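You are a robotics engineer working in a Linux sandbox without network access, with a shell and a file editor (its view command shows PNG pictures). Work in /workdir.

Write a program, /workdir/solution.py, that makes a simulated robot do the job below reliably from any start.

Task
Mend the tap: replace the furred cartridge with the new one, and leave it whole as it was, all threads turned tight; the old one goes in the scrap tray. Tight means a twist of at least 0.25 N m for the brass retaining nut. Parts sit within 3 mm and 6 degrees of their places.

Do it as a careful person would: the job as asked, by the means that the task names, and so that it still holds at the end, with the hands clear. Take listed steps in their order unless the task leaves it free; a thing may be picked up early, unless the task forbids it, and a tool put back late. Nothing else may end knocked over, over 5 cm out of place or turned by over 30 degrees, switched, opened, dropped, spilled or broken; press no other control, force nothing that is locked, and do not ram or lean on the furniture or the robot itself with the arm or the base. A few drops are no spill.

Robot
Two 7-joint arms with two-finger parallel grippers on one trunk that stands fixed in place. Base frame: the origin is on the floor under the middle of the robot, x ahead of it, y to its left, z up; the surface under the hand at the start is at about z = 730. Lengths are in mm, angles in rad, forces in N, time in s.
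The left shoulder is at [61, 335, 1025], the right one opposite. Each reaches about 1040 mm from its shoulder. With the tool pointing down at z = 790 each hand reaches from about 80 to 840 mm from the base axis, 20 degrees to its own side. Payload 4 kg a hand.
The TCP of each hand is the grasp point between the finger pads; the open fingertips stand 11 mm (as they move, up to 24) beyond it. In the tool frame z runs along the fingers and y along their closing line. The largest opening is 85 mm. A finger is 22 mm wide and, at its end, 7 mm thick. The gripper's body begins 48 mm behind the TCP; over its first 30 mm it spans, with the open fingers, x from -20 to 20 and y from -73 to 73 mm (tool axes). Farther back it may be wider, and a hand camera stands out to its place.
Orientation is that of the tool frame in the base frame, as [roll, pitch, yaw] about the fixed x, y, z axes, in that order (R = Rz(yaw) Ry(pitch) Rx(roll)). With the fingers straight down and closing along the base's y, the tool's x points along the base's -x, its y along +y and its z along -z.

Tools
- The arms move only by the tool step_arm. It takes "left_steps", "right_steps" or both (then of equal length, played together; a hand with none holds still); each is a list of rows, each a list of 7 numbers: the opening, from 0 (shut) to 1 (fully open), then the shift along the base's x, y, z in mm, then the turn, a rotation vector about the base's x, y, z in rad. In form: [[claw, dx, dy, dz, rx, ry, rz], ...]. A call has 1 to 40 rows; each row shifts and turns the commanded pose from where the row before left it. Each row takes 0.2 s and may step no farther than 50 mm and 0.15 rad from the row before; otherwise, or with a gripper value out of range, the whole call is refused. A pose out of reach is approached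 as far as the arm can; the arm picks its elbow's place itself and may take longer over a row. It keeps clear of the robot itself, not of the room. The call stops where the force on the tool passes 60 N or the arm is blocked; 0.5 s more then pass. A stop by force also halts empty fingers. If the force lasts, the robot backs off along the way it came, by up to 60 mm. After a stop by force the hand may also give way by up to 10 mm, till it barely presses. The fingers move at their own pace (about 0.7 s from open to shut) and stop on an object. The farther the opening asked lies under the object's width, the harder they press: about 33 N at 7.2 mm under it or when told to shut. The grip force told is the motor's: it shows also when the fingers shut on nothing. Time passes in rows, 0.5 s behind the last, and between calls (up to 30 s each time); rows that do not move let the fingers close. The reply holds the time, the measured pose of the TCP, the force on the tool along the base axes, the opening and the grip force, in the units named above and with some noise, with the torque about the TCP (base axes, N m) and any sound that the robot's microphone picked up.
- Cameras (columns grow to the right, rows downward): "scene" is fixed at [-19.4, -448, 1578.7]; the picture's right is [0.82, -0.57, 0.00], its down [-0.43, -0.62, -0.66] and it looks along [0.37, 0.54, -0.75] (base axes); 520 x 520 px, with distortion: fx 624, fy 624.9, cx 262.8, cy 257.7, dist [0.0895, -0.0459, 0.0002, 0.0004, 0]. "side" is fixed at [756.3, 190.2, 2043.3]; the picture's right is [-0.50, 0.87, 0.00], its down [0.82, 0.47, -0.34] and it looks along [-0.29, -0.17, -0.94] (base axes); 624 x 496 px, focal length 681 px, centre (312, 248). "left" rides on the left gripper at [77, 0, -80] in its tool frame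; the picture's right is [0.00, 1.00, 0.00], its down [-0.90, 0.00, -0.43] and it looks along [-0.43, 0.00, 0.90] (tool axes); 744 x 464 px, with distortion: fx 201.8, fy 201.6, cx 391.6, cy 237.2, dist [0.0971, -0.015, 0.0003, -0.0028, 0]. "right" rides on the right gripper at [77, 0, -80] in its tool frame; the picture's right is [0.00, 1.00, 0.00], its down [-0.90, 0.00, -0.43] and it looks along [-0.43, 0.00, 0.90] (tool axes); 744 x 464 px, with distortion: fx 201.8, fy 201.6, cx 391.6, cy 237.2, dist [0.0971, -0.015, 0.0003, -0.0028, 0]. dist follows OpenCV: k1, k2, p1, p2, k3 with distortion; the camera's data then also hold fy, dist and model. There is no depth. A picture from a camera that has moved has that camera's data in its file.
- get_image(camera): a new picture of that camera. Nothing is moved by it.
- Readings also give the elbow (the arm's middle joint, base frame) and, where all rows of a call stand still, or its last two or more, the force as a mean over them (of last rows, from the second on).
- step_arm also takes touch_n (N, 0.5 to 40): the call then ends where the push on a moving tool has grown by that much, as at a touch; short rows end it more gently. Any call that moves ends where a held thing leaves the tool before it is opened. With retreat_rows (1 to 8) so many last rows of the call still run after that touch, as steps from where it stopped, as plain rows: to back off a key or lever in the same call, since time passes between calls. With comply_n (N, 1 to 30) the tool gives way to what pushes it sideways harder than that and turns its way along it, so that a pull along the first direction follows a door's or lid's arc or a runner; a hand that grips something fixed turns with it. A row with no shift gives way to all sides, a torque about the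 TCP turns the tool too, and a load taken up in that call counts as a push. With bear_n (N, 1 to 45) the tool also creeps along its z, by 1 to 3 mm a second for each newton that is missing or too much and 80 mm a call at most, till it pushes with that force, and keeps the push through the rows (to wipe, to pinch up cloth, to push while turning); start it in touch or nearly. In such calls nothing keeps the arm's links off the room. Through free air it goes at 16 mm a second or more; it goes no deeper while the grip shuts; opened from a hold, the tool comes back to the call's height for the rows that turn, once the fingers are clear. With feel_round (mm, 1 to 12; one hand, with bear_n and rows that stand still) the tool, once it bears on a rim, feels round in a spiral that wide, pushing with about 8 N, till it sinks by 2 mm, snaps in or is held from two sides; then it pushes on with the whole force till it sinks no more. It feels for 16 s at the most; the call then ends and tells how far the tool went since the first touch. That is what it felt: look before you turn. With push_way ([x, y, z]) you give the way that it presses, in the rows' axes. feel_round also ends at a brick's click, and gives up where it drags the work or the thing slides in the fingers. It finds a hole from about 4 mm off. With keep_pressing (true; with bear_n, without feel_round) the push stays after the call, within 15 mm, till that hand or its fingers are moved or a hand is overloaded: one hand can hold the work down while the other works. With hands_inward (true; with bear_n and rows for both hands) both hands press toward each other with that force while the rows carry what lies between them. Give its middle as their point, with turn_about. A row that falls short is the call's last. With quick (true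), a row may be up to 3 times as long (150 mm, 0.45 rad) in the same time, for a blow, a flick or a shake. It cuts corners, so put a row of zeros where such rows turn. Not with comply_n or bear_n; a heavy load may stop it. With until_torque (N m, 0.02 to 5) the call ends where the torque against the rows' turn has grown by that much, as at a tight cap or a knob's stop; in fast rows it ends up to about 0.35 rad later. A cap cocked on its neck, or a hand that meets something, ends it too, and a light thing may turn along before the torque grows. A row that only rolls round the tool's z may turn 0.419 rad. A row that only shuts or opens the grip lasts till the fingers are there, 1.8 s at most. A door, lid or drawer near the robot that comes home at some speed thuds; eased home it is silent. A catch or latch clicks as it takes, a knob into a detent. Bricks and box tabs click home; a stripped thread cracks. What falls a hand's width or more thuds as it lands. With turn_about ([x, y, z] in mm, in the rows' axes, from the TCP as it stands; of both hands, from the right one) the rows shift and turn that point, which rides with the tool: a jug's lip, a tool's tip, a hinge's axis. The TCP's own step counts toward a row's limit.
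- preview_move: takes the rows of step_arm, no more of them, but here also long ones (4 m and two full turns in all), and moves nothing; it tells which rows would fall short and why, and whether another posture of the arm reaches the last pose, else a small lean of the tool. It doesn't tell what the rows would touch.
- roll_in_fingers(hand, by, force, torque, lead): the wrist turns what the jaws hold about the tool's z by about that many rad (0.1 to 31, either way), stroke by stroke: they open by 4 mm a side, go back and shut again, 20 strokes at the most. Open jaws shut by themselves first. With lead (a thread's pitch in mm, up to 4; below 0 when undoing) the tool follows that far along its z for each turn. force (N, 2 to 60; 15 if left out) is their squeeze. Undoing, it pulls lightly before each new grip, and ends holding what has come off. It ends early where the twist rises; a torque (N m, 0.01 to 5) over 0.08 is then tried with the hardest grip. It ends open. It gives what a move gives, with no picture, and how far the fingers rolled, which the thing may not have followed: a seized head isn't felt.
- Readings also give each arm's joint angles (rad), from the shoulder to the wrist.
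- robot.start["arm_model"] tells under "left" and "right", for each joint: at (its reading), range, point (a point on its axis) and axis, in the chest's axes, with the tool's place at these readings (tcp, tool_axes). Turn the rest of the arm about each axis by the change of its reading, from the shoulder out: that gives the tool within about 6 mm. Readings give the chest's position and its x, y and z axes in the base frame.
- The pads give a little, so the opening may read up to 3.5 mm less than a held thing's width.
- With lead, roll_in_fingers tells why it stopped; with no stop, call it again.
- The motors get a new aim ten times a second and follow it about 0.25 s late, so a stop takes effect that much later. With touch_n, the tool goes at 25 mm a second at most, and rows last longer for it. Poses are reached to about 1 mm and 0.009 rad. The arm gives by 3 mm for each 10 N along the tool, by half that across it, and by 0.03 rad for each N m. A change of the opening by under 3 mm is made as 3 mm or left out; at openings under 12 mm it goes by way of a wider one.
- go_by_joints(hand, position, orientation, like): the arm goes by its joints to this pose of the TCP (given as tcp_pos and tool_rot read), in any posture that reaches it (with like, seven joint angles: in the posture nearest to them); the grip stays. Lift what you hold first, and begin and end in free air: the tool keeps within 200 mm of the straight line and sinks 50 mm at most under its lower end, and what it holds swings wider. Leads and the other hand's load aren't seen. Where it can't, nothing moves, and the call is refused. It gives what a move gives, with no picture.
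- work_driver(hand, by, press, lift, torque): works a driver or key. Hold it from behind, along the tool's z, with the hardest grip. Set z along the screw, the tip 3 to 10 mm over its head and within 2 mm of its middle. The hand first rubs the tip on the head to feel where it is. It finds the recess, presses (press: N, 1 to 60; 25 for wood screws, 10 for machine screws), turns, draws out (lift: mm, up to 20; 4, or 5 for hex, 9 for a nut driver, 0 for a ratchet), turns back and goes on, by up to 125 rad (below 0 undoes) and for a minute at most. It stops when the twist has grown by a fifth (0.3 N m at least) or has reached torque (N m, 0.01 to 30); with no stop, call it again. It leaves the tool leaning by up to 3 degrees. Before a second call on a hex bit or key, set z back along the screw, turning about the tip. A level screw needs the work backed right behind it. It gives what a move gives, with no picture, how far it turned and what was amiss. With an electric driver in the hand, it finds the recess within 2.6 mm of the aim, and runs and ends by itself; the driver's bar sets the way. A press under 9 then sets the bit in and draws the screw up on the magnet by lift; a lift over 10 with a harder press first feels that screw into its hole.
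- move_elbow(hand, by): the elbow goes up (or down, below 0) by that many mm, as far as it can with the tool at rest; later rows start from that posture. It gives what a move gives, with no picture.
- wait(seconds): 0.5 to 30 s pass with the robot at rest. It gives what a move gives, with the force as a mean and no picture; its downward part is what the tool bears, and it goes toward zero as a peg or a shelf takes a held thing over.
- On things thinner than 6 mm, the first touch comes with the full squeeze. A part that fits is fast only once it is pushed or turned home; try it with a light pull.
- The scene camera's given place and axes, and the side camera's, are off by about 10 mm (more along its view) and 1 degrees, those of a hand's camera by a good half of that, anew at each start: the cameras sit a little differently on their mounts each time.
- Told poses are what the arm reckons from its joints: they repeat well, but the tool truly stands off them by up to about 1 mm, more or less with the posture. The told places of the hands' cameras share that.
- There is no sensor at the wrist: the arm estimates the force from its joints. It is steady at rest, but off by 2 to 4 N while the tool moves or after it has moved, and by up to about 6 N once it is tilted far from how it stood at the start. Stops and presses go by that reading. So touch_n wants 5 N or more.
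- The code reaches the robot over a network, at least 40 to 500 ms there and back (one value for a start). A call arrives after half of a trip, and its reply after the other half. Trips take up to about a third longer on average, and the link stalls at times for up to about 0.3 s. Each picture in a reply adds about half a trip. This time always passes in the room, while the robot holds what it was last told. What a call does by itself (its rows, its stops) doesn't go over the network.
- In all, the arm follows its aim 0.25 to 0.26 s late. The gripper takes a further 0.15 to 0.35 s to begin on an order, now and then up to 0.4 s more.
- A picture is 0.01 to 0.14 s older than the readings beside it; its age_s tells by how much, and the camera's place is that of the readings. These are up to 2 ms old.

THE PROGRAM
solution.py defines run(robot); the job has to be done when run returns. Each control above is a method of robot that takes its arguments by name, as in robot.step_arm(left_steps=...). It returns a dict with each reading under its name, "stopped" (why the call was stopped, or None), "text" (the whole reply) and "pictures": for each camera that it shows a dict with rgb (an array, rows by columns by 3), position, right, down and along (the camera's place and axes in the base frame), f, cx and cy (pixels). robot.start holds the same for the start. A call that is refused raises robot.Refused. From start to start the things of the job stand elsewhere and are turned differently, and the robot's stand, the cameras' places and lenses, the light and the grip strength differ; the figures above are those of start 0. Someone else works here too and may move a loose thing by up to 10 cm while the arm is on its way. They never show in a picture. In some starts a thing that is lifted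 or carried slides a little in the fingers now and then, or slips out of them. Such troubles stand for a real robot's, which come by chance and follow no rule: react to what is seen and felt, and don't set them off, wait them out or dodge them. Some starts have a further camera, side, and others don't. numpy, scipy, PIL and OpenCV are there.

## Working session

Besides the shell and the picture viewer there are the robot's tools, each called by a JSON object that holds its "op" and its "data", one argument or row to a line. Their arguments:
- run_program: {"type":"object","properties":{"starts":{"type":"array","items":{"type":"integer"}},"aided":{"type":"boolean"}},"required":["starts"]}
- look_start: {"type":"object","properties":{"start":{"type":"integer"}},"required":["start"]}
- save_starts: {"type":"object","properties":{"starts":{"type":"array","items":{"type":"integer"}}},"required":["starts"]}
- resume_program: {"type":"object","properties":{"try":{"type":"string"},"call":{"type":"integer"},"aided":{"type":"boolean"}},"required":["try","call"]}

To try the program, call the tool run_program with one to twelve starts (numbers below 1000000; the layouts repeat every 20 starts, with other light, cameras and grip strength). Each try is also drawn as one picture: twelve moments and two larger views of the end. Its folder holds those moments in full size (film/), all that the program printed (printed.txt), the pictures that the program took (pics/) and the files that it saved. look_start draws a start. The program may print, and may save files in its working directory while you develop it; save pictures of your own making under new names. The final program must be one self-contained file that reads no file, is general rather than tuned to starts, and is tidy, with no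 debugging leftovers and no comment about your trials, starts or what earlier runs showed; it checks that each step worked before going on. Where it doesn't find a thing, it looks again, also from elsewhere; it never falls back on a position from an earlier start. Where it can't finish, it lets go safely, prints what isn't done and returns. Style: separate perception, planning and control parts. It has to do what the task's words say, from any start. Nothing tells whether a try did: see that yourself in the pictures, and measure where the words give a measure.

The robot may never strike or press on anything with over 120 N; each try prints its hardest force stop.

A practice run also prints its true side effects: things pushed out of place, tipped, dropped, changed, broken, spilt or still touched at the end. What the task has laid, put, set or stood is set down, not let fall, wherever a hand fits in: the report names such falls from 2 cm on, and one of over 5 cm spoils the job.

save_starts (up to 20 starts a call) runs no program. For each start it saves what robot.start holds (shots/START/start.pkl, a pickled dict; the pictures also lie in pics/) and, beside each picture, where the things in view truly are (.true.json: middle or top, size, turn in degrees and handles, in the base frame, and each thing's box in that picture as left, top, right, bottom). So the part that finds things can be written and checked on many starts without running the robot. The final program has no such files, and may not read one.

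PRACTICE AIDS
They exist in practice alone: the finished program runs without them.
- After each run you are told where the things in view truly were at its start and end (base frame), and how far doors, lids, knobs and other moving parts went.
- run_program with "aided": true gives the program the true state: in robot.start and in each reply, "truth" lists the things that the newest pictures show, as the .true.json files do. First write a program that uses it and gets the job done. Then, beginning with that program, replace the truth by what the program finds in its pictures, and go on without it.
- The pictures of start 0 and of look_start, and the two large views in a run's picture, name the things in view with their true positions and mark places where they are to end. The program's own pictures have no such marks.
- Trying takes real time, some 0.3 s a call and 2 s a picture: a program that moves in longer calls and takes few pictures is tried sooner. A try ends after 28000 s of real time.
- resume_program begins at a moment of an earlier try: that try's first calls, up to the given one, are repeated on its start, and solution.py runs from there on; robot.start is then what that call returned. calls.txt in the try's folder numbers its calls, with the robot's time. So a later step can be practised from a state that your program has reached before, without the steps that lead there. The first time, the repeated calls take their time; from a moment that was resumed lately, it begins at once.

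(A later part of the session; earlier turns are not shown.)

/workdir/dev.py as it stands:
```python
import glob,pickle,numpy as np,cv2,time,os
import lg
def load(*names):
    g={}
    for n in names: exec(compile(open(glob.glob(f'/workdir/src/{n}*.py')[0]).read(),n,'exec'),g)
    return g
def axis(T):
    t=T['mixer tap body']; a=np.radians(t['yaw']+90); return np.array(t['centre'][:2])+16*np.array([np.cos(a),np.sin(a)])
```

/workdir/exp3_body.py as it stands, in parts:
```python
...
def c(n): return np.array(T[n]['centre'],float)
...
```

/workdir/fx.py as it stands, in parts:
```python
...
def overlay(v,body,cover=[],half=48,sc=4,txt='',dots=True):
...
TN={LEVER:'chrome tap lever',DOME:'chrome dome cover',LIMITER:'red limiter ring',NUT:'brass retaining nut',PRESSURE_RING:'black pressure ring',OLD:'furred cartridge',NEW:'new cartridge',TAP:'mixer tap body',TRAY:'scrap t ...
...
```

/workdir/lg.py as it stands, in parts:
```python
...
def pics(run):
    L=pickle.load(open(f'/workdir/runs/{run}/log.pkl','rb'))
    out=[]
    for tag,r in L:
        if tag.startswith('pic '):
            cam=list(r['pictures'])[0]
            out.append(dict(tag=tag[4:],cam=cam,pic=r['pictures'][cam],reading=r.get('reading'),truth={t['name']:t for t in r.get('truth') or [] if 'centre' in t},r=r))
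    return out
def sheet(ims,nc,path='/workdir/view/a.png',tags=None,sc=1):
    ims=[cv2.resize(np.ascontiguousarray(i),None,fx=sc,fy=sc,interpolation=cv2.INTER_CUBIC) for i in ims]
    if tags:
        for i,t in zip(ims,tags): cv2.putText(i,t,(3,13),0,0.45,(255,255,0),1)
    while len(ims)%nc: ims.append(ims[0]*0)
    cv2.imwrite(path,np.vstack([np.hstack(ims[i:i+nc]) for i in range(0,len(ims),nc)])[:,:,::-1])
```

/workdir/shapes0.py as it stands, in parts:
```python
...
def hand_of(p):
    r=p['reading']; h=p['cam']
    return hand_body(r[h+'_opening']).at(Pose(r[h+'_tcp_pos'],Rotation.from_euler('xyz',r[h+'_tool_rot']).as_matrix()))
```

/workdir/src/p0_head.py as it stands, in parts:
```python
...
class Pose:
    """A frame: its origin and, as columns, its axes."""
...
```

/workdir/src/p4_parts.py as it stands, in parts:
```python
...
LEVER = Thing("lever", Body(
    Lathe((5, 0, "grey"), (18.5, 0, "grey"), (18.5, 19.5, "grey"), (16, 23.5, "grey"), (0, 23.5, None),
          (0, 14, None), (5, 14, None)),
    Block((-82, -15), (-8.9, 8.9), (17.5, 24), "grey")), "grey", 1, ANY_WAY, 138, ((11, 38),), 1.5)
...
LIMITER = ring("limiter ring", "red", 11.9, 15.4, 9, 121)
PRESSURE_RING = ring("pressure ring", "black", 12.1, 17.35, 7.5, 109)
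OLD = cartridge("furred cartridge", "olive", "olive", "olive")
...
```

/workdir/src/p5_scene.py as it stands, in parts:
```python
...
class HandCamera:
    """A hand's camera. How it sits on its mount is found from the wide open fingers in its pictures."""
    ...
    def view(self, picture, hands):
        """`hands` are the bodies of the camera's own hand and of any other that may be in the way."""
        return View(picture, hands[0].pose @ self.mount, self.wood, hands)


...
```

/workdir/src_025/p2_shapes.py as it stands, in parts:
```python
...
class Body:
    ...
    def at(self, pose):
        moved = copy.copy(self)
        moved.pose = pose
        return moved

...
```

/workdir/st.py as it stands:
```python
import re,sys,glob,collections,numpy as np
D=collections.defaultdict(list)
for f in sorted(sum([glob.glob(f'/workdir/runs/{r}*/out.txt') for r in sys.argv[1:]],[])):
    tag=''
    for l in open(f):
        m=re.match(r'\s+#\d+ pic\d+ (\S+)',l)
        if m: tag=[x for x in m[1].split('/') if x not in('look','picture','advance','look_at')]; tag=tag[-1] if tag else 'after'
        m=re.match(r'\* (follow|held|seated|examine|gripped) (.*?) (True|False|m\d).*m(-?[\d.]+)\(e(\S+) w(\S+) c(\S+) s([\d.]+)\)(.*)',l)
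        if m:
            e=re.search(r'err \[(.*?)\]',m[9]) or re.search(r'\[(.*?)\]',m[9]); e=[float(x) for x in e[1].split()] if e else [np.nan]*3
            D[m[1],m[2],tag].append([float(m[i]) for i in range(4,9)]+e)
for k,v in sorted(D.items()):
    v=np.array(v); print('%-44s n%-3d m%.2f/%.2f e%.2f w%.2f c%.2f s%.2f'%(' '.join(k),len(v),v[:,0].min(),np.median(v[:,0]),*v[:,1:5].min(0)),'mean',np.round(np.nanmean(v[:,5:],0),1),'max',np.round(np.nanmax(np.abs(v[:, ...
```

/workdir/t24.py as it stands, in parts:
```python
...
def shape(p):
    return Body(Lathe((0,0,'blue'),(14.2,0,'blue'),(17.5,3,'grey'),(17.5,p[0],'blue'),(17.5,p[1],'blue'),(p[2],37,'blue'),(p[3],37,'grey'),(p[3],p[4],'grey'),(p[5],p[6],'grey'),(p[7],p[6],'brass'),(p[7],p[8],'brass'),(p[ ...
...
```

```bash
cd /workdir && for s in 124 125 128 129 130 131; do echo "== $s"; grep -E '^!!' runs/031_start$s/out.txt | cut -c1-150 | uniq -c | tail -22; done
```

```text
== 124
      1 !! DROP advance/set_down/travel 9 13 [522.6, -18.1, 856.7] 31.6
      1 !! Trying again: the right hand did not arrive (xxxxxxxxxxxxxxxxxxxxxxxxxxxxDROPPED by hook)
      1 !! DROP advance/set_down/travel 9 11 [486.6, -2.5, 788.1] 31.1
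      1 !! Trying again: the right hand did not arrive (xxxxxxxxxxxxxxxxxxxxxxxxxxxxDROPPED by hook)
      1 !! DROP advance/set_down/travel 9 15 [515.7, -73.4, 857.3] 34.7
      1 !! Trying again: the right hand did not arrive (xxxxxxxxxxxxxxxxxxxxxxxxxxxxDROPPED by hook)
     11 !! Trying again: there is no way to move the pressure ring
      1 !! Stopped: the pressure ring could not be brought to its place. Not done: take off the pressure ring, scrap the furred cartridge, fit the new cartrid
== 125
      1 !! DROP advance/take 2 14 [523.5, -69.2, 866.6] 58.1
      1 !! Trying again: the right hand did not arrive (xxxxxxxxxxxxxxxxxxxxxxxxxxxxDROPPED by hook)
      1 !! DROP advance/take 6 9 [530.9, -69.5, 906.6] 31.6
      1 !! Trying again: the right hand did not arrive (xxxxxxxxxxxxxxxxxxxxxxxxxxxxDROPPED by hook)
      1 !! DROP advance/set_down/travel 4 24 [513.5, -78.2, 924.7] 50.0
      1 !! Trying again: the right hand did not arrive (xxxxxxxxxxxxxxxxxxxxxxxxxxxxDROPPED by hook)
      1 !! DROP advance/set_down/travel 7 16 [471.8, -128.7, 876.9] 34.0
      1 !! Trying again: the right hand did not arrive (xxxxxxxxxxxxxxxxxxxxxxxxxxxxDROPPED by hook)
      1 !! DROP advance/set_down/travel 5 16 [475.9, 287.1, 797.9] 34.3
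      1 !! Trying again: the left hand did not arrive (xxxxxxxxxxxxxxxxxxxxxxxxxxxxDROPPED by hook)
      1 !! Trying again: the left hand did not arrive (stopped in row 10 (left hand): the held thing left the tool; the commanded pose is now the measured one
      1 !! DROP advance/take 3 4 [470.9, 364.2, 770.0] 34.3
      1 !! Trying again: the left hand did not arrive (xxxxxxxxxxxxxxxxxxxxxxxxxxxxDROPPED by hook)
      1 !! DROP advance/take 2 4 [384.6, -215.4, 762.9] 34.7
      1 !! Trying again: the right hand did not arrive (xxxxxxxxxxxxxxxxxxxxxxxxxxxxDROPPED by hook)
      1 !! Trying again: the limiter ring is not where it was
      2 !! Trying again: the limiter ring is not between the fingers as it should be
      3 !! Trying again: there is no way to move the limiter ring
      2 !! Trying again: the limiter ring is not between the fingers as it should be
      4 !! Trying again: there is no way to move the limiter ring
      1 !! Stopped: the limiter ring could not be brought to its place. Not done: fit the limiter ring, fit the dome cover, fit the lever
== 128
      1 !! DROP advance/set_down/travel 6 13 [525.7, 11.4, 912.0] 38.0
      1 !! Trying again: the left hand did not arrive (xxxxxxxxxxxxxxxxxxxxxxxxxxxxDROPPED by hook)
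      1 !! Stopped: the lever could not be brought to its place. Not done: take off the lever, take off the dome cover, take off the limiter ring, take off th
== 129
      1 !! DROP advance/take 4 4 [521.2, -119.6, 920.4] 38.2
      1 !! Trying again: the right hand did not arrive (xxxxxxxxxxxxxxxxxxxxxxxxxxxxDROPPED by hook)
      1 !! DROP advance/set_down/travel 3 16 [536.9, -138.8, 924.6] 31.7
      1 !! Trying again: the right hand did not arrive (xxxxxxxxxxxxxxxxxxxxxxxxxxxxDROPPED by hook)
      1 !! Stopped: the limiter ring is not to be found. Not done: take off the limiter ring, take off the retaining nut, take off the pressure ring, scrap th
== 130
      1 !! DROP advance/set_down/travel 1 14 [572.4, -19.9, 927.0] 38.1
      1 !! Trying again: the right hand did not arrive (xxxxxxxxxxxxxxxxxxxxxxxxxxxxDROPPED by hook)
      1 !! DROP advance/set_down/travel 10 12 [577.7, -156.5, 786.7] 31.6
      1 !! Trying again: the right hand did not arrive (xxxxxxxxxxxxxxxxxxxxxxxxxxxxDROPPED by hook)
      1 !! DROP advance/set_down/travel 16 23 [503.8, -136.4, 808.9] 49.6
      1 !! Trying again: the right hand did not arrive (xxxxxxxxxxxxxxxxxxxxxxxxxxxxDROPPED by hook)
      1 !! DROP advance/set_down/travel 12 17 [602.4, -224.4, 844.0] 22.1
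      1 !! Trying again: the right hand did not arrive (xxxxxxxxxxxxxxxxxxxxxxxxxxxxDROPPED by hook)
      1 !! DROP advance/take 3 4 [433.3, -87.4, 807.1] 21.6
      1 !! Trying again: the right hand did not arrive (xxxxxxxxxxxxxxxxxxxxxxxxxxxxDROPPED by hook)
      1 !! Stopped: the furred cartridge is not to be found. Not done: scrap the furred cartridge, fit the new cartridge, fit the pressure ring, fit the retai
== 131
      1 !! DROP advance/set_down/travel 10 16 [515.5, -159.4, 801.0] 58.0
      1 !! Trying again: the right hand did not arrive (xxxxxxxxxxxxxxxxxxxxxxxxxxxxDROPPED by hook)
      1 !! DROP advance/set_down/travel 3 6 [543.7, -254.4, 798.9] 57.2
      1 !! Trying again: the right hand did not arrive (xxxxxxxxxxxxxxxxxxxxxxxxxxxxDROPPED by hook)
      1 !! DROP advance/set_down/travel 12 13 [322.1, -118.8, 811.2] 56.8
      1 !! Trying again: the right hand did not arrive (xxxxxxxxxxxxxxxxxxxxxxxxxxxxDROPPED by hook)
      1 !! DROP advance/set_down/travel 6 25 [448.5, -38.6, 925.5] 49.5
      1 !! Trying again: the right hand did not arrive (xxxxxxxxxxxxxxxxxxxxxxxxxxxxDROPPED by hook)
      1 !! Stopped: the retaining nut is not to be found. Not done: take off the retaining nut, take off the pressure ring, scrap the furred cartridge, fit th
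```

```bash
cd /workdir && cat fx.py lg.py; echo; tail -32 runs/031_start124/out.txt | cut -c1-190; ls runs/031_start124 runs/031_start124/film
```

```text
from dev import *
globals().update(load('p0','p1','p2','p3','p4','p5','p6','p7','p8')); exec(open('/workdir/shapes0.py').read())
NOM=Pose([76.6,0,-79.8],np.array([[0,1,0],[-0.9025,0,-0.4307],[-0.4307,0,0.9025]]).T)
def calib(pics):
    V=[View(p,NOM) for p in pics]; A=NOM.rot.T
    m=fit(finger_edges(),V,[],shifts(18,A),.5); m=fit(m.body,V,[],shifts(1.2,A)+turns(.03,A),.04)
    return m.body.pose.inverse()@NOM,m.edges
try: M=pickle.load(open('/workdir/mounts2.pkl','rb'))
except Exception: M={}
def views(run):
    P=[p for p in lg.pics(run) if p['cam'] in('left','right')]; W={}; T={}
    for p in P:
        if (run,p['cam']) not in M:
            C=[q for q in P if q['tag'] in('cal','ready') and q['cam']==p['cam']]
            m,e=calib([C[i]['pic'] for i in (0,5)]); print(run,p['cam'],e); M[run,p['cam']]=(m.pos,m.rot); pickle.dump(M,open('/workdir/mounts2.pkl','wb'))
        H=hand_of(p); v=View(p['pic'],H.pose@Pose(*M[run,p['cam']]),None,[H])
        if p['cam'] not in W:
            g=level_grid(np.arange(330,600,8.),np.arange(-450,450,8.),730)
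            W[p['cam']]=np.median(v.sample(v.rgb,g)[v.shows(g,[])],0)
        v.wood=W[p['cam']]; p['view']=v; T.update(p['truth']); p['T']=dict(T)
    return P
def overlay(v,body,cover=[],half=48,sc=4,txt='',dots=True):
    e=body.marks(v.eye)[0]; px=v.project(e[v.shows(e,cover+[body])])
    c=np.round(v.project(body.middle()[None])[0]).astype(int).clip(-50,700)
    big=cv2.copyMakeBorder(v.rgb.astype(np.uint8),400,400,400,400,0)
    im=cv2.resize(big[c[1]-half+400:c[1]+half+400,c[0]-half+400:c[0]+half+400],None,fx=sc,fy=sc,interpolation=cv2.INTER_CUBIC)
    if dots:
        for q in (px-c+half+.5)*sc: 
            q=np.round(q-.5).astype(int)
            if 0<=q.min() and q.max()<len(im)-1: im[q[1]:q[1]+1+(sc>2),q[0]:q[0]+1+(sc>2)]=(0,255,0)
    cv2.putText(im,txt,(3,13),0,0.45,(255,255,0),1); return im

TN={LEVER:'chrome tap lever',DOME:'chrome dome cover',LIMITER:'red limiter ring',NUT:'brass retaining nut',PRESSURE_RING:'black pressure ring',OLD:'furred cartridge',NEW:'new cartridge',TAP:'mixer tap body',TRAY:'scrap tray',BOARD:'spares board'}
def boxc(thing,body):
    p=thing.shape.points; return body.pose.outward((p.min(0)+p.max(0))/2)
def err(thing,m,T):
    t=T.get(TN[thing]); 
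    return '%s e%.2f c%.2f d%s tilt %.0f/%s'%(thing.name[:7],m.edges,m.colours,np.round(boxc(thing,m.body)-t['centre']).astype(int) if t else '?',np.degrees(m.body.tilt()),t and t['tilt'])
def views2(run):
    P=lg.pics(run); C={}; T={}
    for p in P:
        if p['cam'] not in C:
            q=[x for x in P if x['cam']==p['cam']][:2]; C[p['cam']]=HandCamera([x['pic'] for x in q],hand_of(q[0]).pose,730)
        p['view']=C[p["cam"]].view(p["pic"],[hand_of(p)]); T.update(p['truth']); p['T']=dict(T)
    return P
def agreement(body,view,cover,ch,blur):
    s=Sighting(body,view,cover).agreement(body,ch,1e-3); return s[0,0],s[0,1],s[2,0],s[2,1]
ms=lambda m:'m%.2f(e%.2f w%.2f c%.2f s%.2f)'%(m.merit,m.edges,m.worst,m.colours,m.share)
def scene2(P):
    S=Scene(); V=[p['view'] for p in P[:4]]; S.map_table(V); T=P[3]['T']
    for th in (TAP,TRAY,BOARD): S.note(th,tpose(T[TN[th]]))
    S.map_background(); return S
import pickle,numpy as np,cv2
def pics(run):
    L=pickle.load(open(f'/workdir/runs/{run}/log.pkl','rb'))
    out=[]
    for tag,r in L:
        if tag.startswith('pic '):
            cam=list(r['pictures'])[0]
            out.append(dict(tag=tag[4:],cam=cam,pic=r['pictures'][cam],reading=r.get('reading'),truth={t['name']:t for t in r.get('truth') or [] if 'centre' in t},r=r))
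    return out
def sheet(ims,nc,path='/workdir/view/a.png',tags=None,sc=1):
    ims=[cv2.resize(np.ascontiguousarray(i),None,fx=sc,fy=sc,interpolation=cv2.INTER_CUBIC) for i in ims]
    if tags:
        for i,t in zip(ims,tags): cv2.putText(i,t,(3,13),0,0.45,(255,255,0),1)
    while len(ims)%nc: ims.append(ims[0]*0)
    cv2.imwrite(path,np.vstack([np.hstack(ims[i:i+nc]) for i in range(0,len(ims),nc)])[:,:,::-1])

  #332 t673 let_go/send_home/travel r [480.1, -334.8, 1079.7] F [1.7, 1.3, 2.0] Tz 0.17 op 85.1   
  #333 t674 let_go/send_home r [479.8, -335.4, 1079.5] F [1.6, 1.3, 1.6] Tz 0.21 op 85.1   
  #334 t678 advance/find/look_at/travel r [549.1, -116.2, 980.9] F [0.2, 1.1, 3.6] Tz 0.19 op 85.1   
  #335 pic67 advance/find/look_at/look/picture
* search pressure ring ['m0.22(e0.49 w0.17 c0.74 s1.00) [ 549. -116.  747.]'] err [-1.7 -0.1 -0.1] tilt 90/90 2s
  #336 t682 advance/find/look_at/travel r [549.2, -150.9, 891.4] F [1.2, 0.0, 2.0] Tz 0.17 op 85.1   
  #337 pic68 advance/find/look_at/look/picture
  #338 t684 advance/find/look_at/travel r [549.5, -80.9, 868.0] F [-0.6, 1.4, 0.5] Tz 0.24 op 85.1   
  #339 pic69 advance/find/look_at/look/picture
* search pressure ring ['m0.52(e0.52 w0.47 c0.75 s0.78) [ 549. -116.  747.]'] err [-1.9 -0.2 -0.1] tilt 90/90 3s
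* examine pressure ring True m0.34(e0.34 w0.34 c0.70 s0.92) err [-1.9 -0.2 -0.1] tilt 90/90
!! Trying again: there is no way to move the pressure ring
  #340 t689 let_go r [549.1, -81.0, 868.0] F [-0.3, 1.5, 0.0] Tz 0.27 op 85.1   
  #341 t691 let_go r [548.9, -80.9, 922.6] F [1.4, 1.7, 2.2] Tz 0.14 op 85.1   
  #342 t695 let_go/send_home/travel r [480.2, -335.2, 1080.1] F [1.0, 2.3, 1.9] Tz 0.1 op 85.1   
  #343 t696 let_go/send_home r [480.3, -335.1, 1079.9] F [1.1, 2.3, 2.0] Tz 0.1 op 85.1   
  #344 t699 advance/find/look_at/travel r [549.2, -116.2, 979.6] F [0.4, 2.7, 1.4] Tz 0.11 op 85.1   
  #345 pic70 advance/find/look_at/look/picture
* search pressure ring ['m0.23(e0.50 w0.18 c0.74 s1.00) [ 549. -117.  747.]'] err [-1.9 -0.6 -0.1] tilt 90/90 2s
  #346 t704 advance/find/look_at/travel r [549.8, -151.5, 891.1] F [0.6, 2.4, 2.8] Tz 0.21 op 85.1   
  #347 pic71 advance/find/look_at/look/picture
  #348 t706 advance/find/look_at/travel r [549.4, -81.0, 867.5] F [-0.7, 1.8, -0.1] Tz 0.15 op 85.1   
  #349 pic72 advance/find/look_at/look/picture
* search pressure ring ['m0.52(e0.52 w0.49 c0.74 s0.75) [ 549. -116.  747.]'] err [-1.7 -0.3 -0.1] tilt 90/90 3s
* examine pressure ring True m0.52(e0.52 w0.48 c0.74 s0.78) err [-1.7 -0.3 -0.1] tilt 90/90
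!! Trying again: there is no way to move the pressure ring
  #350 t711 let_go r [549.0, -81.4, 867.3] F [-0.7, 1.9, -0.4] Tz 0.15 op 85.1   
  #351 t712 let_go r [548.9, -81.9, 922.2] F [2.6, 1.4, -0.2] Tz 0.31 op 85.1   
  #352 t716 let_go/send_home/travel r [480.7, -335.0, 1079.1] F [1.5, 1.8, 3.0] Tz 0.3 op 85.1   
  #353 t717 let_go/send_home r [480.7, -335.0, 1079.1] F [1.0, 1.7, 2.4] Tz 0.31 op 85.1   
!! Stopped: the pressure ring could not be brought to its place. Not done: take off the pressure ring, scrap the furred cartridge, fit the new cartridge, fit the pressure ring, fit the retai
cpu 161.394470418
runs/031_start124:
calls.txt
film
film.png
log.pkl
out.txt
pics
printed.txt
solution.py

runs/031_start124/film:
00_0s.png
01_30s.png
02_80s.png
03_111s.png
04_140s.png
05_181s.png
06_235s.png
07_295s.png
08_366s.png
09_485s.png
10_608s.png
11_717s.png
```

View /workdir/runs/031_start124/film.png

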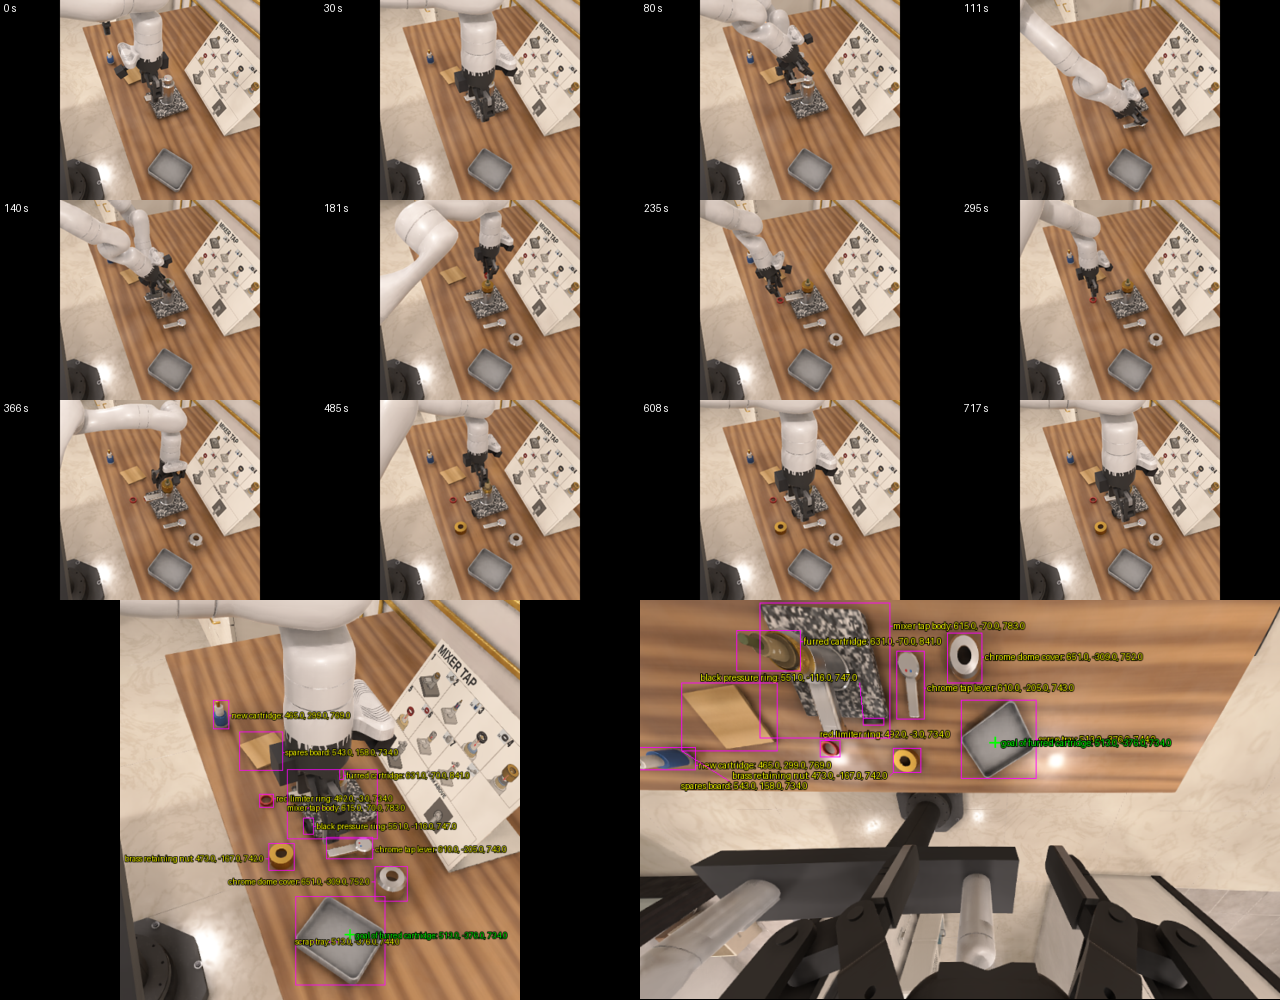

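```bash
cd /workdir && grep -vE '^  #.*(send_home|let_go)' runs/031_start130/out.txt | tail -52 | cut -c1-170
```

```text
* examine furred cartridge False m0.34(e0.34 w0.36 c0.76 s1.00) 
  #331 t685 advance/find/look_at/travel r [479.0, -300.5, 979.8] F [0.0, -0.9, -2.1] Tz 0.04 op 85.1   
  #332 pic61 advance/find/look_at/look/picture
* search furred cartridge ['m0.25(e0.32 w0.19 c0.76 s1.00) [432. -88. 761.]'] err [-0.9 -0.5  0.5] tilt 0/0 4s
  #333 t692 advance/find/look_at/travel r [431.4, -122.6, 899.6] F [0.2, 0.7, 1.1] Tz 0.14 op 85.1   
  #334 pic62 advance/find/look_at/look/picture
  #335 t694 advance/find/look_at/travel r [431.6, -52.9, 899.0] F [1.4, -1.4, -0.6] Tz 0.1 op 85.1   
  #336 pic63 advance/find/look_at/look/picture
* search furred cartridge ['m0.35(e0.35 w0.35 c0.77 s1.00) [433. -87. 761.]'] err [0.1 0.  0.5] tilt 0/0 6s
* examine furred cartridge False m0.36(e0.36 w0.37 c0.76 s1.00) 
  #339 t709 advance/find/look_at/travel l [480.1, 299.6, 979.9] F [-1.6, 0.0, 2.7] Tz 0.19 op 85.1   
  #340 pic64 advance/find/look_at/look/picture
* search furred cartridge ['m0.42(e0.48 w0.32 c0.76 s1.00) [433. -87. 761.]'] err [-0.2 -0.4  0.5] tilt 0/0 3s
  #343 t719 advance/find/look_at/travel r [433.0, -122.2, 898.7] F [0.3, -0.4, 0.8] Tz 0.06 op 85.1   
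  #344 pic65 advance/find/look_at/look/picture
  #345 t722 advance/find/look_at/travel r [433.3, -52.3, 899.2] F [0.3, -0.2, -0.1] Tz 0.06 op 85.1   
  #346 pic66 advance/find/look_at/look/picture
* search furred cartridge ['m0.34(e0.34 w0.35 c0.76 s1.00) [433. -87. 761.]'] err [ 0.2 -0.1  0.5] tilt 0/0 8s
* examine furred cartridge False m0.35(e0.35 w0.36 c0.75 s1.00) 
  #347 t734 advance/find/look_at/travel r [329.6, -60.0, 979.7] F [0.8, -0.5, 1.0] Tz 0.06 op 85.1   
  #348 pic67 advance/find/look_at/look/picture
* search furred cartridge ['m0.25(e0.25 w0.25 c0.83 s1.00) [432. -87. 761.]'] err [-1.4  0.4  0.5] tilt 0/0 4s
  #349 t741 advance/find/look_at/travel r [432.6, -122.3, 898.7] F [-0.9, -0.8, 1.6] Tz 0.1 op 85.1   
  #350 pic68 advance/find/look_at/look/picture
  #351 t743 advance/find/look_at/travel r [431.8, -51.8, 899.6] F [1.6, 0.2, -0.5] Tz 0.13 op 85.1   
  #352 pic69 advance/find/look_at/look/picture
* search furred cartridge ['m0.34(e0.34 w0.35 c0.76 s1.00) [433. -87. 761.]'] err [0.2 0.  0.5] tilt 0/0 8s
* examine furred cartridge False m0.35(e0.35 w0.37 c0.75 s1.00) 
  #353 t756 advance/find/look_at/travel r [599.9, -200.6, 979.7] F [1.0, -0.4, -1.1] Tz -0.01 op 85.1   
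  #354 pic70 advance/find/look_at/look/picture
* search furred cartridge ['m0.28(e0.28 w0.22 c0.74 s1.00) [433. -88. 761.]'] err [-0.1 -0.5  0.5] tilt 0/0 4s
  #355 t763 advance/find/look_at/travel r [431.9, -122.2, 898.8] F [0.9, -0.9, 0.2] Tz 0.01 op 85.1   
  #356 pic71 advance/find/look_at/look/picture
  #357 t765 advance/find/look_at/travel r [432.9, -52.7, 899.2] F [0.5, -0.1, -0.6] Tz 0.17 op 85.1   
  #358 pic72 advance/find/look_at/look/picture
* search furred cartridge ['m0.33(e0.33 w0.34 c0.77 s1.00) [433. -87. 761.]'] err [0.1 0.1 0.5] tilt 0/0 8s
* examine furred cartridge False m0.34(e0.34 w0.34 c0.76 s1.00) 
  #361 t784 advance/find/look_at/travel l [600.1, 200.3, 980.0] F [-1.3, 0.1, 2.0] Tz 0.17 op 85.1   
  #362 pic73 advance/find/look_at/look/picture
* search furred cartridge ['m0.15(e0.46 w0.21 c0.57 s0.34) [428. -92. 761.]'] err [-4.8 -5.5  0.5] tilt 0/0 4s
  #365 t796 advance/find/look_at/travel r [371.8, -87.9, 979.9] F [0.4, 0.2, -0.2] Tz 0.07 op 85.1   
  #366 pic74 advance/find/look_at/look/picture
* search furred cartridge ['m0.30(e0.30 w0.28 c0.82 s1.00) [432. -87. 761.]'] err [-1.3 -0.1  0.5] tilt 0/0 4s
  #367 t802 advance/find/look_at/travel r [431.7, -122.1, 899.9] F [0.4, 0.2, 0.5] Tz 0.06 op 85.1   
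  #368 pic75 advance/find/look_at/look/picture
  #369 t805 advance/find/look_at/travel r [431.4, -51.9, 899.3] F [1.6, -0.7, -0.4] Tz 0.02 op 85.1   
  #370 pic76 advance/find/look_at/look/picture
* search furred cartridge ['m0.33(e0.33 w0.34 c0.78 s1.00) [433. -87. 761.]'] err [ 0.3 -0.1  0.5] tilt 0/0 8s
* examine furred cartridge False m0.35(e0.35 w0.37 c0.76 s1.00) 
!! Stopped: the furred cartridge is not to be found. Not done: scrap the furred cartridge, fit the new cartridge, fit the pressure ring, fit the retaining nut, fit the li
  #371 t819 travel r [480.7, -335.0, 1079.8] F [-0.2, -0.2, 0.2] Tz -0.08 op 85.1   
cpu 289.672832675
```

```bash
cd /workdir && grep -E '^(\*|!!)|drag ' runs/031_start128/out.txt | sed -n 8,40p | cut -c1-170; echo; grep -E '^(\*|!!)' runs/031_start125/out.txt | tail -60 | head -34 | cut -c1-170
```

```text
* plan lever left [522.  79. 895.] [-0.03 -0.02 -0.66] -> [536. -57. 730.] 0 True   0.1s
* gripped lever True m0.34(e0.39 w0.26 c0.74 s0.67) err [-1.2 -1.4 -1. ] tilt 0/0 moved [-0.5 -0.7  0. ]
!! DROP advance/set_down/travel 6 13 [525.7, 11.4, 912.0] 38.0
!! Trying again: the left hand did not arrive (xxxxxxxxxxxxxxxxxxxxxxxxxxxxDROPPED by hook)
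* search lever ['m0.62(e0.68 w0.48 c0.84 s0.97) [523.  17. 763.]'] err [-3.1 -0.3  1.5] tilt 0/16 55s
* search lever ['m0.51(e0.56 w0.40 c0.75 s0.97) [522.  18. 763.]'] err [-4.2  0.8  1.5] tilt 0/16 19s
* examine lever True m0.47(e0.52 w0.36 c0.79 s1.00) err [ 0.6 -0.5  0.6] tilt 17/16
* plan lever right [538.   7. 792.] [ 1.05  0.26 -0.15] -> [580. -52. 730.] 0 False drag  0.5s
* follow lever True m0.60(e0.63 w0.46 c0.80 s0.90) err [0.8 0.7 0.6] tilt 17/16 0s
* plan lever right [539.   8. 792.] [ 1.05  0.26 -0.15] -> [580. -50. 730.] 0 False drag  0.3s
  #65 t206 advance/drag r [537.8, 7.1, 842.0] F [-1.1, -0.5, -0.1] Tz -0.12 op 0.0   
  #66 t210 advance/drag r [538.8, 7.7, 798.9] F [1.2, 0.1, -0.2] Tz -0.03 op 0.0 d): the force on the tool changed by as mu  
  #67 t211 advance/drag r [538.7, 7.7, 798.9] F [0.3, -0.4, 2.5] Tz -0.04 op 0.0   
  #68 t215 advance/drag r [574.7, -57.7, 797.1] F [1.7, 0.3, -0.1] Tz -0.1 op 0.0   
  #69 t216 advance/drag r [575.2, -58.1, 851.8] F [2.4, 2.2, -1.4] Tz -0.04 op 0.0   
* search lever ['m0.61(e0.61 w0.48 c0.78 s0.98) [531.  13. 763.]'] err [-1.4  0.5 -2.5] tilt 0/0 51s
* search lever ['m0.67(e0.67 w0.51 c0.83 s0.97) [531.  13. 763.]'] err [-1.4  0.6 -2.5] tilt 0/0 17s
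* examine lever True m0.64(e0.69 w0.49 c0.82 s1.00) err [-1.4  0.6 -2.5] tilt 0/0
* plan lever right [544.   5. 784.] [ 1.05  0.26 -0.15] -> [586. -54. 730.] 0 False drag  0.4s
* follow lever True m0.61(e0.66 w0.47 c0.85 s0.85) err [-0.3  1.  -2.5] tilt 0/0 0s
* plan lever right [546.   5. 784.] [ 1.05  0.26 -0.15] -> [587. -53. 730.] 0 False drag  0.3s
  #84 t296 advance/drag r [545.8, 5.7, 833.6] F [1.7, 2.5, -1.6] Tz 0.0 op 0.0   
  #85 t299 advance/drag r [546.1, 5.3, 798.9] F [0.8, -0.1, 2.6] Tz -0.04 op 0.0 d): the force on the tool changed by as mu  
  #86 t300 advance/drag r [546.0, 5.8, 798.9] F [0.9, -0.7, 5.3] Tz -0.01 op 0.0   
  #87 t304 advance/drag r [582.4, -59.8, 796.7] F [-0.7, 1.6, -0.9] Tz -0.15 op 0.0   
  #88 t305 advance/drag r [582.4, -60.2, 851.7] F [0.9, -0.3, -2.7] Tz -0.06 op 0.0   
* search lever ['m0.58(e0.58 w0.50 c0.80 s0.97) [532.  13. 763.]'] err [-1.3 -0.  -2.5] tilt 0/0 48s
* search lever ['m0.69(e0.69 w0.53 c0.81 s0.97) [533.  13. 763.]'] err [-0.8 -0.3 -2.5] tilt 0/0 16s
* examine lever True m0.64(e0.68 w0.49 c0.80 s1.00) err [-0.8 -0.3 -2.5] tilt 0/0
* plan lever right [546.   4. 784.] [ 1.05  0.26 -0.15] -> [587. -54. 730.] 0 False drag  0.4s
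* follow lever True m0.56(e0.64 w0.43 c0.86 s0.84) err [ 0.   0.3 -2.5] tilt 0/0 0s
* plan lever right [547.   6. 784.] [ 1.05  0.26 -0.15] -> [588. -53. 730.] 0 False drag  0.3s
  #103 t384 advance/drag r [546.5, 5.3, 833.2] F [0.0, 1.2, 0.3] Tz -0.22 op 0.0   

* examine limiter ring True m0.47(e0.47 w0.41 c0.79 s1.00) err [-0.8  0.3 -1. ] tilt 39/0
* plan limiter ring right [ 301. -353.  755.] [ 0.09 -0.06  0.66] -> [531. -70. 851.] 0 True   0.1s
* follow limiter ring True m0.32(e0.32 w0.29 c0.59 s1.00) err [-2.7  0.1 -1. ] tilt 39/0 0s
* plan limiter ring right [ 299. -353.  755.] [ 0.11 -0.07  0.66] -> [531. -70. 851.] 0 True   0.1s
* gripped limiter ring True m0.07(e0.13 w0.05 c0.41 s0.98) err [-7.6 -1.3 -2. ] tilt 39/0 moved [-4.9 -1.4  0. ]
!! Trying again: the limiter ring is not between the fingers as it should be
* search limiter ring ['m0.08(e0.17 w0.14 c0.19 s1.00) [473.  47. 745.]'] err [177.8 401.5  11.3] tilt 90/0 2s
* search limiter ring ['m0.37(e0.37 w0.32 c0.47 s1.00) [ 300. -344.  745.]'] err [ 5.1 10.4 11.3] tilt 90/0 1s
* search limiter ring ['m0.18(e0.21 w0.14 c0.66 s1.00) [ 301. -352.  745.]'] err [ 6.2  2.5 11.3] tilt 90/0 1s
* examine limiter ring True m0.49(e0.49 w0.43 c0.82 s1.00) err [-0.1  0.3  0.5] tilt 31/0
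!! Trying again: there is no way to move the limiter ring
* search limiter ring ['m0.12(e0.12 w0.16 c0.56 s1.00) [ 303. -347.  745.]'] err [ 8.   6.7 11.3] tilt 90/0 1s
* search limiter ring ['m0.36(e0.36 w0.31 c0.49 s1.00) [ 300. -344.  745.]'] err [ 4.6 10.1 11.3] tilt 90/0 1s
* search limiter ring ['m0.20(e0.20 w0.15 c0.66 s1.00) [ 302. -352.  745.]'] err [ 6.7  2.3 11.3] tilt 90/0 1s
* examine limiter ring True m0.49(e0.49 w0.43 c0.81 s1.00) err [0.1 0.7 0.8] tilt 32/0
!! Trying again: there is no way to move the limiter ring
* search limiter ring ['m0.13(e0.13 w0.17 c0.56 s1.00) [ 303. -348.  745.]'] err [ 7.6  6.4 11.3] tilt 90/0 1s
* search limiter ring ['m0.36(e0.36 w0.31 c0.49 s1.00) [ 301. -342.  745.]'] err [ 5.3 11.9 11.3] tilt 90/0 1s
* search limiter ring ['m0.18(e0.21 w0.14 c0.65 s1.00) [ 301. -352.  745.]'] err [ 6.3  2.6 11.3] tilt 90/0 1s
* examine limiter ring True m0.49(e0.49 w0.43 c0.80 s1.00) err [0.  0.4 0.7] tilt 32/0
!! Trying again: there is no way to move the limiter ring
* search limiter ring ['m0.12(e0.12 w0.13 c0.54 s1.00) [ 302. -347.  745.]'] err [ 7.2  6.6 11.3] tilt 90/0 2s
* search limiter ring ['m0.37(e0.37 w0.32 c0.47 s1.00) [ 300. -344.  745.]'] err [ 5.1 10.4 11.3] tilt 90/0 1s
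* search limiter ring ['m0.18(e0.21 w0.14 c0.62 s1.00) [ 297. -353.  745.]'] err [ 2.4  1.2 11.3] tilt 90/0 1s
* examine limiter ring True m0.47(e0.47 w0.41 c0.81 s1.00) err [-0.1  0.  -0.4] tilt 39/0
* plan limiter ring right [ 302. -353.  755.] [ 0.13 -0.08  0.65] -> [531. -70. 851.] 0 True   0.1s
* follow limiter ring True m0.32(e0.32 w0.30 c0.57 s1.00) err [-1.5  0.  -0.4] tilt 39/0 0s
* plan limiter ring right [ 300. -352.  755.] [ 0.19 -0.13  0.65] -> [531. -70. 851.] 0 True   0.0s
* gripped limiter ring True m0.07(e0.12 w0.06 c0.45 s0.93) err [-5.4 -1.4 -1.4] tilt 39/0 moved [-3.9 -0.4  0. ]
!! Trying again: the limiter ring is not between the fingers as it should be
* search limiter ring ['m0.13(e0.13 w0.13 c0.56 s1.00) [ 303. -347.  745.]'] err [ 7.8  5.6 11.3] tilt 90/0 2s
* search limiter ring ['m0.38(e0.38 w0.33 c0.49 s1.00) [ 301. -343.  745.]'] err [ 5.9 10.6 11.3] tilt 90/0 1s
* search limiter ring ['m0.20(e0.21 w0.15 c0.63 s1.00) [ 298. -352.  745.]'] err [ 2.5  0.4 11.3] tilt 90/0 1s
* examine limiter ring True m0.47(e0.47 w0.42 c0.78 s1.00) err [-0.7 -0.3 -0.8] tilt 39/0
```

```bash
cd /workdir && cat > t35.py <<'E'
from fx import *
import sys
ims=[]
for run,idx,th in (('031_start125',None,LIMITER),('031_start128',None,LEVER),('031_start130',None,OLD),('031_start124',None,PRESSURE_RING)):
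    P=lg.pics(run); 
    L=[p for p in P if 'find' in p['tag']][-3:]
    C={}
    for p in L:
        q=[x for x in P if x['cam']==p['cam']][:2]; c=HandCamera([x['pic'] for x in q],hand_of(q[0]).pose,730)
        v=c.view(p['pic'],[hand_of(p)])
        T={}
        for x in P: T.update(x['truth'])
        t=T[TN[th]]; b=th.shape.at(Pose(np.array(t['centre'])-[0,0,5]))
        ims.append(overlay(v,b,half=50,sc=3,txt=run[-3:],dots=False))
    del P
lg.sheet(ims,3)
E
OMP_NUM_THREADS=1 python t35.py
```

```text
(no output)
```

View /workdir/view/a.png

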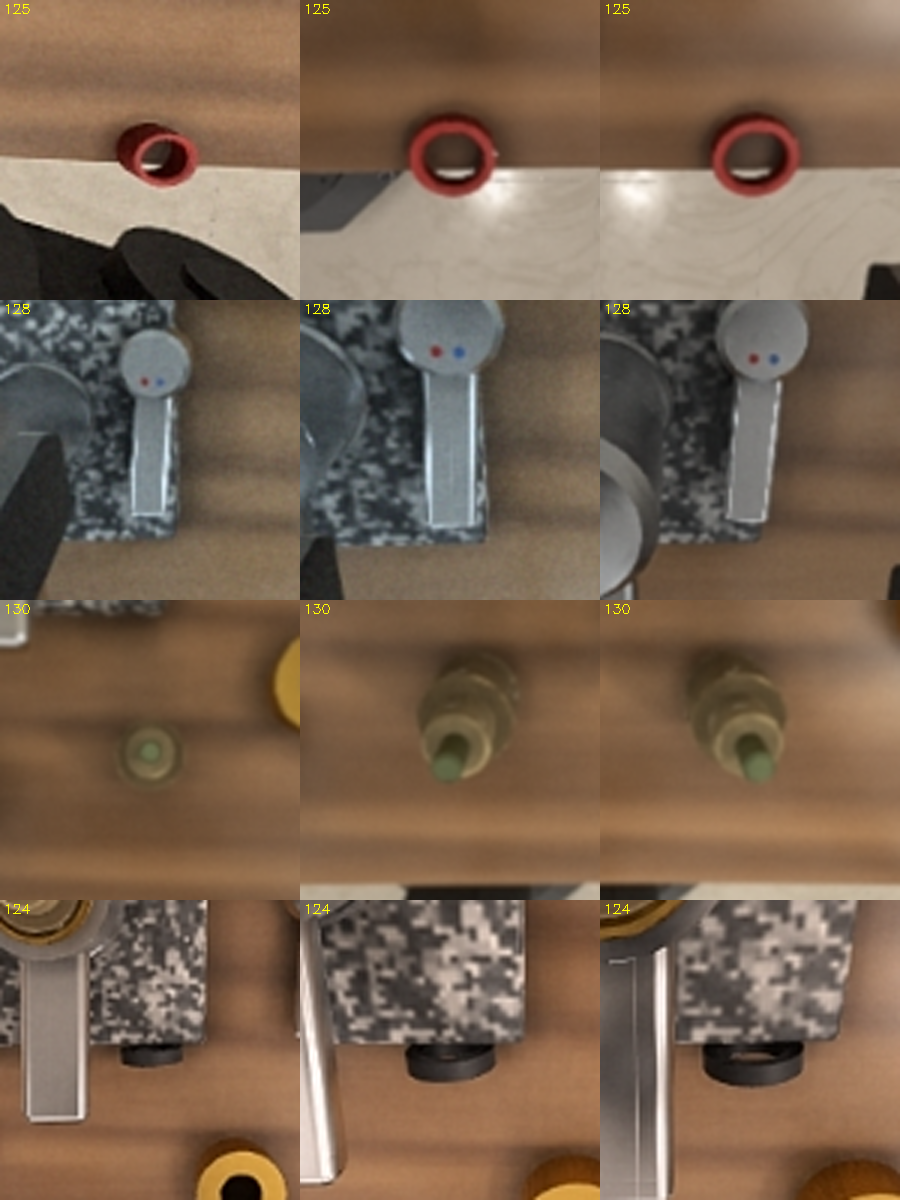

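```bash
cd /workdir && grep -nE 'limiter' runs/031_start125/out.txt | head -22 | cut -c1-170; python st.py 023 024 025 031 | grep -E 'furred|examine'
```

```text
148:* plan limiter ring right [530. -70. 876.] [ 0.  0. -0.] -> [ 459. -207.  730.] 0 True   0.2s
152:* plan limiter ring right [531. -69. 876.] [ 0.  0. -0.] -> [ 459. -207.  730.] 0 True   0.2s
160:* gripped limiter ring True m0.38(e0.38 w0.39 c0.57 s0.75) err [-0.3  0.1  0.5] tilt 0/0 moved [0.7 0.5 0. ]
170:* search limiter ring ['m0.44(e0.44 w0.42 c0.62 s1.00) [531. -69. 862.]'] err [0.  0.6 7. ] tilt 0/0 1s
175:* search limiter ring ['m0.50(e0.50 w0.51 c0.54 s0.80) [531. -69. 856.]'] err [0.  0.6 1.2] tilt 0/0 0s
176:* examine limiter ring True m0.45(e0.45 w0.44 c0.62 s0.74) err [0.  0.6 0.5] tilt 0/0
177:* plan limiter ring right [531. -69. 876.] [ 0.  0. -0.] -> [ 459. -207.  730.] 0 True   0.2s
180:* follow limiter ring True m0.45(e0.45 w0.45 c0.62 s0.79) err [-0.8  0.9  0.5] tilt 0/0 0s
181:* plan limiter ring right [530. -69. 876.] [ 0.  0. -0.] -> [ 459. -207.  730.] 0 True   0.2s
188:* gripped limiter ring True m0.35(e0.35 w0.37 c0.55 s0.79) err [-0.2  0.6  0.5] tilt 0/0 moved [1.6 0.8 0. ]
192:* held limiter ring m0.58(e0.59 w0.45 c0.68 s1.00) -> m0.58(e0.59 w0.45 c0.68 s1.00) moved [0.  0.  0.5] 0.0deg err [-0.2  1.3  0.2] tilt 0/0
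198:* follow limiter ring True m0.48(e0.48 w0.48 c0.76 s1.00) err [-0.6  0.6  0.5] tilt 0/0 0s
676:* plan limiter ring right [ 459. -207.  755.] [ 0.  0. -0.] -> [531. -70. 851.] 0 True   0.1s
679:* search limiter ring ['m0.04(e0.10 w0.08 c0.18 s1.00) [ 552. -158.  745.]'] err [257.6 195.8  11.3] tilt 90/0 1s
680:* follow limiter ring False m-0.01(e0.12 w-0.02 c0.17 s1.00) err [164.4 146.6   0.5] tilt 0/0 1s
681:!! Trying again: the limiter ring is not where it was
688:* search limiter ring ['m0.24(e0.24 w0.24 c0.51 s0.59) [ 303. -347.  745.]'] err [ 8.1  6.4 11.3] tilt 90/0 2s
693:* search limiter ring ['m0.21(e0.21 w0.16 c0.62 s1.00) [ 298. -353.  745.]'] err [ 2.7  1.4 11.3] tilt 90/0 1s
694:* examine limiter ring True m0.48(e0.48 w0.42 c0.79 s1.00) err [-0.1  0.2  0.1] tilt 39/0
695:* plan limiter ring right [ 302. -354.  756.] [ 0.04 -0.03  0.66] -> [531. -70. 851.] 0 True   0.1s
698:* follow limiter ring True m0.33(e0.33 w0.29 c0.62 s1.00) err [-1.3  0.2  0.1] tilt 39/0 0s
699:* plan limiter ring right [ 300. -354.  756.] [ 0.06 -0.04  0.66] -> [531. -70. 851.] 0 True   0.1s
examine dome cover find                      n15  m0.12/0.56 e0.29 w0.20 c0.40 s0.23 mean [-0.7  0.3 -0.5] max [2.  1.3 2.5]
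examine furred cartridge find                n12  m0.30/0.35 e0.30 w0.28 c0.68 s0.70 mean [0.6 0.  1.8] max [2.7 0.5 4.5]
examine lever find                           n62  m0.00/0.41 e0.03 w0.00 c0.34 s0.16 mean [ 2.1 15.8 -0.7] max [105.6 675.8   2.6]
examine limiter ring find                    n31  m0.03/0.48 e0.09 w0.06 c0.18 s0.74 mean [-0.2  0.1  0.1] max [1.7 1.1 2. ]
examine new cartridge find                   n9   m0.43/0.50 e0.43 w0.36 c0.62 s1.00 mean [-1.  -0.2 -0.1] max [2.6 1.6 0.9]
examine pressure ring find                   n94  m-0.03/0.29 e0.15 w-0.03 c0.33 s0.17 mean [-0.5 -0.8 -0.8] max [2.1 3.8 6.2]
examine retaining nut find                   n31  m0.02/0.58 e0.07 w0.07 c0.11 s0.32 mean [ -1.3  -8.  -10. ] max [ 42.  164.5 166.8]
examine tap find                             n1   m0.45/0.45 e0.45 w0.43 c0.92 s0.99 mean [ 1.2  0.2 -0.5] max [1.2 0.2 0.5]
follow furred cartridge after                n20  m0.41/0.46 e0.41 w0.36 c0.63 s1.00 mean [-0.   0.2  0.5] max [1.4 1.3 0.5]
follow furred cartridge approach             n3   m0.37/0.43 e0.37 w0.30 c0.71 s0.67 mean [0.5 0.3 1.8] max [2.2 0.5 4.5]
gripped furred cartridge take                n16  m0.30/0.39 e0.30 w0.25 c0.46 s0.51 mean [ 0.1 -0.  -0.1] max [7.2 1.4 3.5]
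held furred cartridge set_down               n23  m0.31/0.51 e0.32 w0.24 c0.53 s0.76 mean [ 0.8 -0.3  0.7] max [4.3 1.7 5.4]
```

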